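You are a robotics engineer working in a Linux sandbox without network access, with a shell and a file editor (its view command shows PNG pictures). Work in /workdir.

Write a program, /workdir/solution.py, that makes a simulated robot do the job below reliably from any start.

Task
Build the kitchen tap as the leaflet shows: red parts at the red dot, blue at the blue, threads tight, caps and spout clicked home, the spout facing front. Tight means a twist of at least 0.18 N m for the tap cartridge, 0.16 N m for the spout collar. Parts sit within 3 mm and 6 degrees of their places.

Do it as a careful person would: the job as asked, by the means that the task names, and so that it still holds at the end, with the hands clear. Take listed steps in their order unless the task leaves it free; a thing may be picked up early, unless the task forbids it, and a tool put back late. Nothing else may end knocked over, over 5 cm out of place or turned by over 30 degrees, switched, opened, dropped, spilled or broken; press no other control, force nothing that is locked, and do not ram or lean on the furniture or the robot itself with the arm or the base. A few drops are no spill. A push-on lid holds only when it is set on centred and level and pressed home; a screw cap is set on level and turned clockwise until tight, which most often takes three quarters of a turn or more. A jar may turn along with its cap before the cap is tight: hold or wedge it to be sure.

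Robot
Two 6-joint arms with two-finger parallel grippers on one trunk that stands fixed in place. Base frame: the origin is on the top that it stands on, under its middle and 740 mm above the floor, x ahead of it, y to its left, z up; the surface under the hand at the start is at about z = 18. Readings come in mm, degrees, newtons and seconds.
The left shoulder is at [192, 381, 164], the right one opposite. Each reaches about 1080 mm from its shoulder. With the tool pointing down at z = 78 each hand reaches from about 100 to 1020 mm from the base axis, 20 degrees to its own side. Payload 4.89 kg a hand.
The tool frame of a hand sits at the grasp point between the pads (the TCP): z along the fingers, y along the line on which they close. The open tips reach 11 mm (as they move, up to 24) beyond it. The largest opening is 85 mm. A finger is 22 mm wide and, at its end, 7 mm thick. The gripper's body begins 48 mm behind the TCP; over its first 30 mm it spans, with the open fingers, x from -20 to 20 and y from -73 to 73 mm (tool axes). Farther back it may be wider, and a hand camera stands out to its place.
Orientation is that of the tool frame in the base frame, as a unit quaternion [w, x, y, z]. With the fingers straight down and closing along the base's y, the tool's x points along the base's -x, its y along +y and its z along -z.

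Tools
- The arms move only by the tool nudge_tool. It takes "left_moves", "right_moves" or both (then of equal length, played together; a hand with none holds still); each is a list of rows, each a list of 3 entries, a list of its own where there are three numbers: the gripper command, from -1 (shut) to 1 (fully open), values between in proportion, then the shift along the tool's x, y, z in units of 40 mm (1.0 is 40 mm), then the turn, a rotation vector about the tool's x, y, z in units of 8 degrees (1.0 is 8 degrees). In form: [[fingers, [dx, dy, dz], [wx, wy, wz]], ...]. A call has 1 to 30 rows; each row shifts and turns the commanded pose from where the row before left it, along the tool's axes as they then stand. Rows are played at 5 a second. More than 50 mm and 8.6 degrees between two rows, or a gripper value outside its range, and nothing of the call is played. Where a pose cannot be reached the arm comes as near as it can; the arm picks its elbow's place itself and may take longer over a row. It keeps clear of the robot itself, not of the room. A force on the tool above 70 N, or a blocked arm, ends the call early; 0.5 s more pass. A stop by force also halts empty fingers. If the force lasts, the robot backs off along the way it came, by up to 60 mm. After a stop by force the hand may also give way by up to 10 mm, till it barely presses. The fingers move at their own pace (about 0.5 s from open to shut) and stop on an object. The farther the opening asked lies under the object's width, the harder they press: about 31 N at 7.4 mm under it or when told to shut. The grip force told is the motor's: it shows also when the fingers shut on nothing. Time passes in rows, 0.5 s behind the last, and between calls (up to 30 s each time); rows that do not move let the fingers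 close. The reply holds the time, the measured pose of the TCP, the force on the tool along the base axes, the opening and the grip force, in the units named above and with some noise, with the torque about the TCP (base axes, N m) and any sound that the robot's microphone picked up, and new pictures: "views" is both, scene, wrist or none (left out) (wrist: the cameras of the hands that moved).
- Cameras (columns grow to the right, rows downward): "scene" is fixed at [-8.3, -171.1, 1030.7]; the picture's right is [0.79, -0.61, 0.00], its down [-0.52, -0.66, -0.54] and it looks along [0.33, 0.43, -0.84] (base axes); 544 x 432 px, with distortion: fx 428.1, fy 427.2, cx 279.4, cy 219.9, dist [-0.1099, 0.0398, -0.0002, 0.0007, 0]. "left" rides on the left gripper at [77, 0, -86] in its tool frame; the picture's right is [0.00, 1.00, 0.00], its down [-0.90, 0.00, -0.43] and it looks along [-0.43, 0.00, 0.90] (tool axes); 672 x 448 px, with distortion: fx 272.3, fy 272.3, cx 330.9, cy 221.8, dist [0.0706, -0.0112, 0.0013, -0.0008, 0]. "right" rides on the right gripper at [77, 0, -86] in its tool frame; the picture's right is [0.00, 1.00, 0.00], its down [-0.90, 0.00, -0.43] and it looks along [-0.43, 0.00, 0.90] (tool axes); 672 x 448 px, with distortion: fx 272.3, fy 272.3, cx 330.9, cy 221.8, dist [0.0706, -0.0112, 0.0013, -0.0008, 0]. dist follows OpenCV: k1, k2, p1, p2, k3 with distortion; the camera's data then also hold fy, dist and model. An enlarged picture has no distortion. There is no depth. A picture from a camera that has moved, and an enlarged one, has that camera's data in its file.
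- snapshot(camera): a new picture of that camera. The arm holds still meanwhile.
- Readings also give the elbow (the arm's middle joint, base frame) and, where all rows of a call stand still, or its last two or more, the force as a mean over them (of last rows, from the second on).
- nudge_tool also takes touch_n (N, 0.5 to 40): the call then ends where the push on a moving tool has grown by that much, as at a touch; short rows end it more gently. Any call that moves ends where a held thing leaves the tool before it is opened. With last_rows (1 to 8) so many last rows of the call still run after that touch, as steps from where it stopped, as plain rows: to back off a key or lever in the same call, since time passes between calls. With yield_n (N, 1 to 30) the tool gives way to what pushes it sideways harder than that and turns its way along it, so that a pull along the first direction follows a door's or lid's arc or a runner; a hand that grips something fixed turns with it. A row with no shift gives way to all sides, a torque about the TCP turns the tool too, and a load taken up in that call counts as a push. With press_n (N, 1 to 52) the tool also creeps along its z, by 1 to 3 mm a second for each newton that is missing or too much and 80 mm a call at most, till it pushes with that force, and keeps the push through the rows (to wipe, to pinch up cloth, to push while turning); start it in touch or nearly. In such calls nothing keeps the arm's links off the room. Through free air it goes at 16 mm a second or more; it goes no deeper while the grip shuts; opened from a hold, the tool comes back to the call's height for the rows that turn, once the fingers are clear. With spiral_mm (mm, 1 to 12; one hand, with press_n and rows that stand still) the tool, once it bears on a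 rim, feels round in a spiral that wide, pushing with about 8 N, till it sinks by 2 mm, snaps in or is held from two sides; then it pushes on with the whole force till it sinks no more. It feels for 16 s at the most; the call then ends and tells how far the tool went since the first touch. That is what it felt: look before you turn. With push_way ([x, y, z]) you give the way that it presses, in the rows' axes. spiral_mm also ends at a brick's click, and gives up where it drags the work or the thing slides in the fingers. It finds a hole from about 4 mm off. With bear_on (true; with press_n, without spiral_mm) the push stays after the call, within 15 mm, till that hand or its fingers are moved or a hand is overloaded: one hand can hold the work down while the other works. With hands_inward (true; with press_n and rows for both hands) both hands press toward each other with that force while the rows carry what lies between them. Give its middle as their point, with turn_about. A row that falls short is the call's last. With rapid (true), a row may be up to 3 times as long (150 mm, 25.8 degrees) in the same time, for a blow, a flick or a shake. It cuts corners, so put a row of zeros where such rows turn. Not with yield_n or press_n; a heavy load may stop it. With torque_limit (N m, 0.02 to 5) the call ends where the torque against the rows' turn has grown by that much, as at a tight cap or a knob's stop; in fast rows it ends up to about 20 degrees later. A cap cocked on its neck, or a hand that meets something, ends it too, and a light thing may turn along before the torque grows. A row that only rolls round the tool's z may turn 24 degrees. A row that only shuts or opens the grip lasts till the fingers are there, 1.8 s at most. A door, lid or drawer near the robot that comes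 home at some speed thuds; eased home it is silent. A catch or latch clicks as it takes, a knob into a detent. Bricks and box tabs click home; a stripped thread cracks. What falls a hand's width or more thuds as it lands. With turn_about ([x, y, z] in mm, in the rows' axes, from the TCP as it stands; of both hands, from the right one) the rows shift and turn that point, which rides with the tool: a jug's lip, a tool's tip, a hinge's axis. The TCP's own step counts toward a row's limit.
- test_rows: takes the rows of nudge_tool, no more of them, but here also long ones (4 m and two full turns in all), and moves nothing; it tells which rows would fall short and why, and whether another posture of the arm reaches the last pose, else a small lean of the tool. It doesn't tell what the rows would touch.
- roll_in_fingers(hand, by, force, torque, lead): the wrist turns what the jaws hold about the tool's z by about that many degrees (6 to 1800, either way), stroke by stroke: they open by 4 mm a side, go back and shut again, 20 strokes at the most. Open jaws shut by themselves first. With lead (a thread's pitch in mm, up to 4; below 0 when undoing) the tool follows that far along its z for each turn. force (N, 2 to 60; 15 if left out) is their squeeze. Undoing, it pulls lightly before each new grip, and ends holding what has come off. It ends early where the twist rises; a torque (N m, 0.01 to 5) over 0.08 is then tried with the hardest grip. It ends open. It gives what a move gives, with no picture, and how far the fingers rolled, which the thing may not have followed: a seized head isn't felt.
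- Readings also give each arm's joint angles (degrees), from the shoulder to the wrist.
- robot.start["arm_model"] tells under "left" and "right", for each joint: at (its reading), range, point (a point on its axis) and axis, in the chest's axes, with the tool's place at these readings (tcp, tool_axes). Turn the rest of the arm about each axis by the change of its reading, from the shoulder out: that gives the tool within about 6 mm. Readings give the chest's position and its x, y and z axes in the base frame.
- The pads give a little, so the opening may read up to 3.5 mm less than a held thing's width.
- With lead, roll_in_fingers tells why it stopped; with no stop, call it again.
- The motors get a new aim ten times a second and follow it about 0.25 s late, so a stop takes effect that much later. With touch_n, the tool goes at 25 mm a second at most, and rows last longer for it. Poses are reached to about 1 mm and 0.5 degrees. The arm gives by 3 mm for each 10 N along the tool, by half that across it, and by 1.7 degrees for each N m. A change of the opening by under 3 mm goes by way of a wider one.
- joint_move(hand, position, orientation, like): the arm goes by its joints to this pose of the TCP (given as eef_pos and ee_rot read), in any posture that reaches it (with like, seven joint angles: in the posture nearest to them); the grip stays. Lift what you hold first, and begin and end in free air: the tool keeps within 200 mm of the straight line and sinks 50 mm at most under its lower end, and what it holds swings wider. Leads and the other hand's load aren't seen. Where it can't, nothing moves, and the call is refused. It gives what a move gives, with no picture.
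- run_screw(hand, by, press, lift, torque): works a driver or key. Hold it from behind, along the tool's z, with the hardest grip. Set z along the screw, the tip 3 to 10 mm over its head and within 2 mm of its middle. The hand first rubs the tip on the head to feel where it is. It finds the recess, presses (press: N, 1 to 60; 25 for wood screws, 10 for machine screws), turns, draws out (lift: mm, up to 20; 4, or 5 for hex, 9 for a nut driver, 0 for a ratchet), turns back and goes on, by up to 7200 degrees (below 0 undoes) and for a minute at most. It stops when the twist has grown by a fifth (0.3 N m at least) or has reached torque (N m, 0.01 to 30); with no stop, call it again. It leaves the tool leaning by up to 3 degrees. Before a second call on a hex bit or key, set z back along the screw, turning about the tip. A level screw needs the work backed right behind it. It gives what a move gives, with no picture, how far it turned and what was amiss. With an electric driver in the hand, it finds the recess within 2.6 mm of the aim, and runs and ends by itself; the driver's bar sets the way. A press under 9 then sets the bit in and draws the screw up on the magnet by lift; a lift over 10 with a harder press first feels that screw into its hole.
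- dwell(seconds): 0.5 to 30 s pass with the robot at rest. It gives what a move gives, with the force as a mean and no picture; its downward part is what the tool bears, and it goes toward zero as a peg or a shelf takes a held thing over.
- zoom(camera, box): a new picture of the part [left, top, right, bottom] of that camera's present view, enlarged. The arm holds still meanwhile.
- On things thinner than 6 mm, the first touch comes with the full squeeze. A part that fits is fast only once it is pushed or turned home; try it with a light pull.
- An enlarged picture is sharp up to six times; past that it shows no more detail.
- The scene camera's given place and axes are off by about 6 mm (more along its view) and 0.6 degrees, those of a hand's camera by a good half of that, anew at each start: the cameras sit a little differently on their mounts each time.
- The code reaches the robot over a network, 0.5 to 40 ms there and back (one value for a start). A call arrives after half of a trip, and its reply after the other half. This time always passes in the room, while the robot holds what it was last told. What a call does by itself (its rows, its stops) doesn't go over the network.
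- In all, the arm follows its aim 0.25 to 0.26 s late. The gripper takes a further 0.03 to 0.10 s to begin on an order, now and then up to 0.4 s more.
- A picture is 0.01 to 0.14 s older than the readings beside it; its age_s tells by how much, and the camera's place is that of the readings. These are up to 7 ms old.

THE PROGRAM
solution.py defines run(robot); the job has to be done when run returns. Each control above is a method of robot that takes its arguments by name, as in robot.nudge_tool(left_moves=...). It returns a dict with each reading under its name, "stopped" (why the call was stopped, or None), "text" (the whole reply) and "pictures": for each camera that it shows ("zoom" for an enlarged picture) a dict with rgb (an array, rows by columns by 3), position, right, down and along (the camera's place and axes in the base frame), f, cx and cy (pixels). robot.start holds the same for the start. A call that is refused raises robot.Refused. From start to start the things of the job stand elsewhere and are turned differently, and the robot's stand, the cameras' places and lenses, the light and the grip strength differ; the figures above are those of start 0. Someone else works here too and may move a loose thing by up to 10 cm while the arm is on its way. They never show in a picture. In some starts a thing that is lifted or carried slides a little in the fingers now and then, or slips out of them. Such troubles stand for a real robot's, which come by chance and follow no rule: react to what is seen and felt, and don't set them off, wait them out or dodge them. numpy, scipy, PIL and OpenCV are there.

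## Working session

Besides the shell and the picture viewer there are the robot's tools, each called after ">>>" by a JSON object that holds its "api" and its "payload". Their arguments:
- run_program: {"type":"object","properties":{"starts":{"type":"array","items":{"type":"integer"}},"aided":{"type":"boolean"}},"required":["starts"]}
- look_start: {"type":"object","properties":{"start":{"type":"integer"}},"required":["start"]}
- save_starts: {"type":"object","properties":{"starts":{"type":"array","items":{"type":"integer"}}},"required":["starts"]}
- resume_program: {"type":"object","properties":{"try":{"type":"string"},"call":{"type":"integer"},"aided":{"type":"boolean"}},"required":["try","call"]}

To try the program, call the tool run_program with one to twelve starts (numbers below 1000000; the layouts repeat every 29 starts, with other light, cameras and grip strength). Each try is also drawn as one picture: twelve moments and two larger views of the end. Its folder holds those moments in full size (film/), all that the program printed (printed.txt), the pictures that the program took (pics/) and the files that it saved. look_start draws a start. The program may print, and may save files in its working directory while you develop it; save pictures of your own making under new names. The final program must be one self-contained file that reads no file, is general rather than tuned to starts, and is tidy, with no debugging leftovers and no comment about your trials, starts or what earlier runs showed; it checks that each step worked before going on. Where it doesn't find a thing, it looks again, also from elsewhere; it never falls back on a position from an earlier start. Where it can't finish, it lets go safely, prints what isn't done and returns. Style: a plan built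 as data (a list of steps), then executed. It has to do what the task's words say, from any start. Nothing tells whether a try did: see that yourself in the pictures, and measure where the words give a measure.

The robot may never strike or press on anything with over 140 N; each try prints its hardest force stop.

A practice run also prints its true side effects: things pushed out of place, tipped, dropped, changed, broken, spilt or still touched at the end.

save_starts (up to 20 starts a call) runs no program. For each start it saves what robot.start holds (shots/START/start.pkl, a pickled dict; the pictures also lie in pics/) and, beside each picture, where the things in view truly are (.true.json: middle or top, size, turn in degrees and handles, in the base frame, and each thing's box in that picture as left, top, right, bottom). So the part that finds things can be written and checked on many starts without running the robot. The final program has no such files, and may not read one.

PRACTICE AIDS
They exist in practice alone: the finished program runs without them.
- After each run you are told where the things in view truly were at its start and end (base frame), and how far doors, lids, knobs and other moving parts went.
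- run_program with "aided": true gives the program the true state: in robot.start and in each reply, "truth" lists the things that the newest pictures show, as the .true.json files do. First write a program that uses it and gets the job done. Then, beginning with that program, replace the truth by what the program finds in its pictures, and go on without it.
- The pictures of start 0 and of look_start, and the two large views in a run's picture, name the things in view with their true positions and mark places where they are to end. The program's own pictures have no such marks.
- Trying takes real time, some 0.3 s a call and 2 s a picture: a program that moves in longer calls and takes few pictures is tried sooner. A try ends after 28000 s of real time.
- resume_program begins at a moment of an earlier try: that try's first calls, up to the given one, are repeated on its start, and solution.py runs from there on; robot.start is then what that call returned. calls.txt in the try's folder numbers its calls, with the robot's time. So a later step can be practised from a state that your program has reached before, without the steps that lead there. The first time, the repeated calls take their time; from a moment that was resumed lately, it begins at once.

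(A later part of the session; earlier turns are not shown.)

```bash
cd /workdir; grep -E "roll_in|press_n" runs/016_start0/trace.txt | cut -c1-420 | sed -n 1,60p; tail -22 runs/016_start0/log.txt | cut -c1-150; cat dev/ev4.py
```

```text
53 99.1 nudge_tool {'left_moves': 6, 'press_n': 3} [349.3,325.6,127.3] [-0.4,0.7,3.1] [-0.06,-0.02,0.03] 32.0 18.0 [-6.1,-9.6,0.0,129.3,99.0,92.2,-5.9] []
54 100.8 nudge_tool {'left_moves': 6, 'press_n': 3} [349.3,325.6,127.3] [0.4,0.1,3.5] [-0.06,0.0,0.01] 32.0 18.2 [-6.1,-9.6,0.0,129.3,99.0,92.2,-5.9] []
77 132.1 nudge_tool {'left_moves': 6, 'press_n': 3} [348.2,155.0,124.9] [-0.2,0.0,3.4] [0.01,0.01,0.02] 30.4 12.3 [22.5,-7.9,0.0,131.7,123.9,89.9,-67.4] []
78 133.8 nudge_tool {'left_moves': 6, 'press_n': 3} [348.2,155.0,124.9] [-1.1,0.4,3.0] [0.03,0.04,-0.05] 30.4 12.5 [22.5,-7.9,0.0,131.7,123.9,89.9,-67.4] []
101 166.8 nudge_tool {'left_moves': 6, 'press_n': 6.0} [345.0,324.4,164.8] [0.4,0.1,-1.5] [0.0,-0.01,0.0] 7.9 30.6 [-6.7,-33.9,0.0,143.3,119.1,91.4,8.4] []
102 168.5 nudge_tool {'left_moves': 6, 'press_n': 6.0} [345.3,324.2,160.9] [-1.9,0.1,4.7] [-0.03,0.03,0.0] 7.9 31.3 [-6.5,-33.5,0.0,143.8,120.0,91.5,8.5] []
103 170.2 nudge_tool {'left_moves': 6, 'press_n': 6.0} [345.3,324.2,160.9] [-1.8,-0.5,5.7] [0.0,0.03,-0.01] 7.9 30.9 [-6.5,-33.5,0.0,143.8,120.0,91.5,8.5] []
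114 184.3 nudge_tool {'left_moves': 6, 'press_n': 6.0} [348.1,324.9,148.6] [-0.9,-0.6,5.8] [0.0,0.02,-0.03] 22.6 29.6 [-7.7,-26.2,0.0,139.5,113.3,90.3,7.1] []
115 243.1 roll_in_fingers {'by': 1800, 'lead': 2, 'torque': 0.26} [348.1,325.0,144.0] [0.2,0.4,0.1] [0.02,0.0,0.0] 34.2 0.0 [-8.0,-25.9,0.0,140.0,114.1,89.9,-153.5] ['fingers rolled: 1060.0', 'strokes: 7']
116 285.2 roll_in_fingers {'by': 1800, 'lead': 2, 'torque': 0.26} [348.2,324.7,142.8] [-1.1,-0.3,-0.4] [0.0,-0.02,-0.02] 34.2 0.1 [-7.7,-25.4,0.0,139.9,114.1,90.2,43.6] ['fingers rolled: 388.0', 'strokes: 5', 'stopped: the twist at the wrist rose to the torque asked for']
138 313.5 nudge_tool {'left_moves': 6, 'press_n': 6.0} [348.2,155.1,152.9] [0.8,-0.2,-0.4] [0.0,0.03,-0.03] 22.7 29.9 [22.6,-10.4,0.0,128.9,118.5,90.0,-7.3] []
139 315.2 nudge_tool {'left_moves': 6, 'press_n': 6.0} [348.0,154.8,148.4] [-1.9,-0.6,5.7] [0.03,0.07,-0.01] 22.7 30.3 [22.6,-10.0,0.0,129.4,119.4,90.0,-7.2] []
140 316.9 nudge_tool {'left_moves': 6, 'press_n': 6.0} [348.0,154.8,148.4] [-0.9,0.5,5.7] [-0.01,0.04,0.04] 22.7 30.1 [22.6,-10.0,0.0,129.4,119.4,90.0,-7.2] []
145 322.5 nudge_tool {'left_moves': 6, 'press_n': 6.0} [348.0,154.8,148.5] [-1.9,0.3,5.6] [0.01,0.04,0.01] 22.6 30.3 [22.6,-10.0,0.0,129.3,119.3,90.0,-7.2] []
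146 381.4 roll_in_fingers {'by': 1800, 'lead': 2, 'torque': 0.26} [348.0,154.9,143.1] [0.2,0.1,-0.5] [0.0,0.03,0.01] 34.7 0.0 [22.5,-9.5,0.0,129.8,120.2,89.9,-148.1] ['fingers rolled: 1040.0', 'strokes: 7']
147 423.3 roll_in_fingers {'by': 1800, 'lead': 2, 'torque': 0.26} [347.9,154.8,141.4] [0.0,-0.5,-0.3] [-0.03,0.0,-0.04] 34.7 0.1 [23.0,-9.1,0.0,129.7,120.3,90.5,33.5] ['fingers rolled: 388.0', 'strokes: 5', 'stopped: the twist at the wrist rose to the torque asked for']
169 448.8 nudge_tool {'left_moves': 6, 'press_n': 6.0} [348.8,325.6,179.6] [0.5,0.0,-0.5] [0.01,0.0,-0.01] 38.7 30.0 [-8.3,-27.8,0.0,135.1,106.4,89.7,-9.0] []
170 450.5 nudge_tool {'left_moves': 6, 'press_n': 6.0} [348.9,325.5,167.4] [0.5,0.5,-0.8] [0.01,0.0,-0.02] 38.7 30.2 [-8.3,-27.0,0.0,136.6,108.7,89.7,-9.0] []
171 452.2 nudge_tool {'left_moves': 6, 'press_n': 6.0} [348.9,325.3,159.0] [-1.0,0.0,0.4] [0.01,-0.01,0.01] 38.7 30.2 [-8.3,-26.4,0.0,137.7,110.3,89.7,-9.0] []
172 453.9 nudge_tool {'left_moves': 6, 'press_n': 6.0} [348.8,325.4,147.0] [-0.4,-0.7,0.0] [0.02,0.01,0.03] 38.7 30.8 [-8.3,-25.5,0.0,139.1,112.7,89.7,-9.0] []
173 459.6 nudge_tool {'left_moves': 6, 'press_n': 6.0, 'spiral_mm': 3} [349.0,324.3,132.9] [-0.6,0.5,0.9] [0.02,0.03,0.01] 38.7 30.3 [-7.8,-23.9,0.0,140.5,115.5,90.1,-8.3] ['the left tool went since the first touch: [0.2, -0.9, -0.1]', 'stopped in row 6 (left hand): it sank and bears again, or is held from two sides; the commanded pose is now the measured one']
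174 461.3 nudge_tool {'left_moves': 6, 'press_n': 6.0} [349.0,324.3,132.9] [-1.0,0.0,5.9] [0.05,0.01,0.01] 38.7 30.5 [-7.7,-23.9,0.0,140.5,115.5,90.1,-8.3] []
197 495.8 nudge_tool {'left_moves': 6, 'press_n': 6.0} [348.0,155.4,178.2] [-0.1,0.1,-0.1] [-0.03,0.01,0.02] 38.7 29.8 [22.5,-11.9,0.0,125.7,113.0,90.0,-7.6] []
198 497.5 nudge_tool {'left_moves': 6, 'press_n': 6.0} [348.3,155.2,165.8] [-0.5,0.3,-1.3] [-0.02,0.0,0.01] 38.7 30.3 [22.5,-11.0,0.0,127.0,115.1,90.0,-7.6] []
199 499.2 nudge_tool {'left_moves': 6, 'press_n': 6.0} [348.4,155.3,153.7] [0.6,-0.1,-0.8] [-0.02,0.04,0.0] 38.7 30.0 [22.5,-10.0,0.0,128.2,117.4,90.0,-7.6] []
200 500.9 nudge_tool {'left_moves': 6, 'press_n': 6.0} [347.9,155.4,141.2] [0.2,0.3,-0.6] [-0.04,0.0,0.0] 38.7 30.5 [22.5,-9.1,0.0,129.5,119.6,90.0,-7.6] []
201 505.8 nudge_tool {'left_moves': 6, 'press_n': 6.0, 'spiral_mm': 3} [348.1,154.2,132.3] [-0.2,0.2,1.0] [0.0,0.01,0.02] 38.7 29.9 [22.7,-8.1,0.0,130.3,121.4,90.0,-7.5] ['the left tool went since the first touch: [-0.1, -1.1, 0.0]', 'stopped in row 6 (left hand): it sank and bears again, or is held from two sides; the commanded pose is now the measured one']
202 507.5 nudge_tool {'left_moves': 6, 'press_n': 6.0} [348.1,154.2,132.3] [-1.5,0.5,6.3] [0.04,0.03,0.03] 38.7 30.5 [22.7,-8.1,0.0,130.3,121.4,90.0,-7.5] []
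225 535.8 nudge_tool {'left_moves': 6, 'press_n': 6.0} [348.1,325.3,173.1] [0.3,0.7,-1.1] [-0.01,-0.02,0.03] 57.8 30.1 [-8.2,-28.1,0.0,136.5,108.5,89.8,36.5] []
226 537.5 nudge_tool {'left_moves': 6, 'press_n': 6.0} [348.3,325.4,161.0] [-0.1,0.9,0.0] [0.01,0.02,0.0] 57.8 30.7 [-8.2,-27.4,0.0,138.0,110.7,89.8,36.5] []
227 539.2 nudge_tool {'left_moves': 6, 'press_n': 6.0} [348.2,325.5,152.6] [-1.9,-0.8,5.2] [0.01,0.01,-0.02] 57.8 30.2 [-8.2,-26.7,0.0,139.1,112.5,89.9,36.5] []
228 540.9 nudge_tool {'left_moves': 6, 'press_n': 6.0} [348.3,325.6,152.6] [-1.6,0.1,4.3] [0.04,0.07,0.0] 57.8 30.4 [-8.2,-26.7,0.0,139.1,112.5,89.9,36.5] []
251 568.8 nudge_tool {'left_moves': 6, 'press_n': 6.0} [348.5,155.0,173.3] [0.0,-0.2,0.5] [0.02,0.0,0.01] 58.1 30.2 [22.7,-11.9,0.0,126.7,114.9,90.3,-22.3] []
252 570.5 nudge_tool {'left_moves': 6, 'press_n': 6.0} [348.4,155.0,161.0] [0.7,0.7,-0.4] [-0.03,0.0,-0.02] 58.1 30.2 [22.7,-11.0,0.0,128.0,117.1,90.3,-22.3] []
253 572.2 nudge_tool {'left_moves': 6, 'press_n': 6.0} [347.8,154.8,152.7] [-2.1,0.8,6.7] [0.01,0.01,-0.01] 58.1 30.7 [22.7,-10.4,0.0,128.9,118.7,90.2,-22.3] []
254 573.9 nudge_tool {'left_moves': 6, 'press_n': 6.0} [347.9,154.8,152.7] [-1.7,1.5,5.6] [0.02,0.0,0.01] 58.1 30.1 [22.7,-10.4,0.0,128.9,118.7,90.2,-22.3] []
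277 604.4 nudge_tool {'left_moves': 6, 'press_n': 14} [347.2,326.5,176.2] [-4.9,-0.3,15.6] [0.03,0.06,0.03] 20.4 31.3 [-1.3,-22.7,0.0,132.5,105.2,98.1,-60.7] ['heard: snap']
278 606.1 nudge_tool {'left_moves': 6, 'press_n': 14} [347.3,326.5,176.1] [-4.3,0.1,15.5] [0.02,0.11,0.0] 20.4 31.0 [-1.3,-22.6,0.0,132.5,105.2,98.1,-60.7] []
301 638.1 nudge_tool {'left_moves': 6, 'press_n': 14} [347.9,154.6,174.4] [-2.4,1.0,13.7] [0.01,0.19,-0.03] 20.7 30.9 [22.5,-12.2,0.0,126.8,114.9,89.9,-37.6] ['heard: snap']
302 639.8 nudge_tool {'left_moves': 6, 'press_n': 14} [347.9,154.6,174.4] [-4.2,1.0,14.1] [0.05,0.15,-0.08] 20.7 30.1 [22.5,-12.2,0.0,126.8,114.9,89.9,-37.5] []
325 667.4 nudge_tool {'left_moves': 6, 'press_n': 6.0} [348.2,239.9,130.5] [-2.3,-1.1,2.0] [-0.03,0.01,0.03] 42.1 30.3 [8.8,-17.2,0.0,137.4,120.0,90.0,8.6] []
326 669.1 nudge_tool {'left_moves': 6, 'press_n': 6.0} [348.2,239.9,130.5] [-2.8,1.1,6.1] [-0.11,0.07,-0.01] 42.1 30.3 [8.7,-17.2,0.0,137.4,120.0,89.9,8.6] []
331 675.2 nudge_tool {'left_moves': 6, 'press_n': 6.0} [348.3,239.9,130.7] [-1.6,0.2,6.1] [0.01,0.03,0.03] 42.0 30.8 [8.7,-17.3,0.0,137.4,119.9,89.9,8.6] []
332 738.2 roll_in_fingers {'by': 1800, 'lead': 1.5, 'torque': 0.24} [347.7,239.9,126.4] [0.0,-0.2,-0.1] [0.0,-0.01,-0.02] 62.8 0.1 [9.0,-17.0,0.0,138.1,121.3,90.2,-151.9] ['fingers rolled: 1060.0', 'strokes: 7']
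333 782.1 roll_in_fingers {'by': 1800, 'lead': 1.5, 'torque': 0.24} [348.5,239.9,124.8] [0.9,-0.2,0.5] [0.01,0.02,0.01] 62.5 0.1 [9.1,-16.6,0.0,138.1,121.5,90.4,19.6] ['fingers rolled: 364.0', 'strokes: 5', 'stopped: the twist at the wrist rose to the torque asked for']
355 814.2 nudge_tool {'left_moves': 6, 'press_n': 16} [342.5,239.8,276.0] [-0.9,0.7,-2.0] [0.03,-0.03,0.03] 20.9 30.8 [9.1,-25.8,0.0,120.1,94.6,90.2,-170.9] []
356 815.9 nudge_tool {'left_moves': 6, 'press_n': 16} [343.3,239.9,272.6] [-1.1,0.7,12.0] [0.19,-0.1,-0.12] 20.9 30.8 [9.1,-25.6,0.0,120.5,95.1,90.2,-170.9] ['heard: snap']
357 817.6 nudge_tool {'left_moves': 6, 'press_n': 16} [343.3,239.9,272.6] [2.1,1.7,14.2] [0.14,0.01,0.0] 20.9 30.2 [9.1,-25.7,0.0,120.5,95.2,90.2,-170.9] []
322 664 p54 in hand collar 0.92 [-0.51,-0.3,0.06] [0.12,-0.92,0.1]
324 666 p54 over [0.12,-0.45,10.81] 0.26
326 669 p54 pressed 0.41 False [-2.8,1.1,6.1]
327 670 p54 == tighten: collar (middle port)
330 674 p54 regrip 42.00 [-0.4,0.2,-0.4]
331 675 p54 before roll 100.70
332 738 p54 rolled False 96.46 ['chest position: [-0.0, 0.0, 164.2]', 'chest axes: [[1.0, 0.0, 0.0], [0.0, 1.0, 0.0], [0.0, 0.0, 1.0]]', 'fingers roll
332 738 p54 before roll 96.41
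333 782 p54 rolled True 94.86 ['chest axes: [[1.0, 0.0, 0.0], [0.0, 1.0, 0.0], [0.0, 0.0, 1.0]]', 'fingers rolled: 364.0', 'strokes: 5', 'stopped: the
336 785 p55 inspect collar 0.95 [-0.21,0.09,0.71] [0.24,-0.64,-0.24]
336 785 p55 == click in: spout (middle port)
339 790 p56 measure spout 0.75 -40.07 [1.41,-0.24,-0.36]
339 790 p56 grasp 12.02 21 34 2.30 0.00 True
342 793 p57 measure spout 0.72 -40.03 [0.77,-0.07,0.94]
342 793 p57 grasp 10.02 21 34 2.30 0.00 True
348 802 p57 closed 20.90 21 [0.2,0.63,0.53] [-0.5,-0.1,2.8] 30.8
352 810 p58 in hand spout 0.70 [-0.86,-0.3,-0.83] [-0.1,-0.1,0.2]
352 810 p58 in hand spout 0.74 [-1.4,-0.12,-3.4] [-0.08,0.05,-0.02]
354 812 p58 over [0.93,0.1,37.08] 0.36
356 816 p58 ['heard: snap']
357 818 p58 pressed 0.49 True [2.1,1.7,14.2]
361 822 p59 inspect spout 0.76 [-0.04,-0.12,-0.55] [0.02,-0.6,0.36]
from ev import *
L=pickle.load(open('layouts.pkl','rb'))
def station(s):
    l=L[s]; off=round([t for t in l if t['name']=='tap spout'][0]['centre'][1]+11,-1); st=Station(shift(348,240+off))
    for t in l:
        k=t['name'].split()[-1]; col='red' if t['centre'][1]>240+off else 'blue'
        kind=dict(cartridge=CARTRIDGE[col],shroud=SHROUD,handle=HANDLE,cap=CAP[col],collar=COLLAR).get(k)
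        if not kind: continue
        R=turn(z=t['yaw'])@turn(y=t['tilt'])
        if t['tilt']>2:
            c=[p for (ss,n),v in SV.items() if ss==s for sc,p in v[:1] if k[:4] in n and norm(carry(p,kind.shape.middle)-t['centre'])<6]
            if k=='cartridge' and c: R=pose_of(axes=c[0])
            elif k!='cartridge':
                peg=min((carry(st.tap,(*p,30)) for p in SMALL_PEGS),key=lambda p:norm(p-t['centre'])); a=heading(t['centre']-peg); R=turn(z=a)@turn(y=t['tilt'])@turn(z=t['yaw']-a)
        st.loose.append(Part(kind,shift(*t['centre'])@R@shift(*-kind.shape.middle)))
    for p in WASHER_PEGS: st.loose.append(Part(WASHER,st.tap@shift(*p,35)))
    st.loose.append(Part(SPOUT,st.tap@shift(*SPOUT_HOLDER)@turn(z=-40)@turn(y=2.3)))
    return st
SV={**pickle.load(open('/tmp/sv1.pkl','rb')),**pickle.load(open('/tmp/sv7.pkl','rb'))}
if __name__=='__main__':
  for s in (list(map(int,sys.argv[1:])) or range(29)):
    st=station(s); o=''; T=time.time()
    for nm in('washer','cartridge','shroud','handle','cap','collar','spout'):
        ps=sorted([p for p in st.loose if p.kind.name.endswith(nm)],key=lambda p:-p.middle[1])
        for p,port in zip(ps,('red','blue') if nm not in('collar','spout') else ('middle',)):
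            k=p.kind; seats=[st.on_port(port,k.seat)@turn(z=y) for y in k.yaws]; t0=time.time(); ARM.aim=np.eye(4); B=Builder.__new__(Builder); B.hand=ARM; B.station=st; B.barred=[]; pl=B.planner(p); tg=Target(seats,k.entry-k.seat)
            try:
                g,goal=B.plan_taking(p,tg); o+=' ASIDE'*(goal is not tg); ln=180-tilt_of(inverse(p.pose)@g.tool)
                if ln>25: o+=f" {nm[:4]}(r{norm((p.middle-ARM.base)[:2]):.0f} c{g.cost:.0f} w{g.band.width} {time.time()-t0:.0f}s b{ln:.0f} t{180-tilt_of(g.tool):.0f} p{g.opening-g.band.width:.0f} g{ARM.gap(g.tool,hand_balls(g.opening),pl.obstacles):.1f})"
            except Trouble as e: o+=f' {nm}:NONE{p.middle.round()}'
            st.loose.remove(p); p.pose=st.on_port(port,k.home)@turn(z=k.yaws[0]); st.built[k,port]=p
    print(s,round(time.time()-T),o,flush=True)
```

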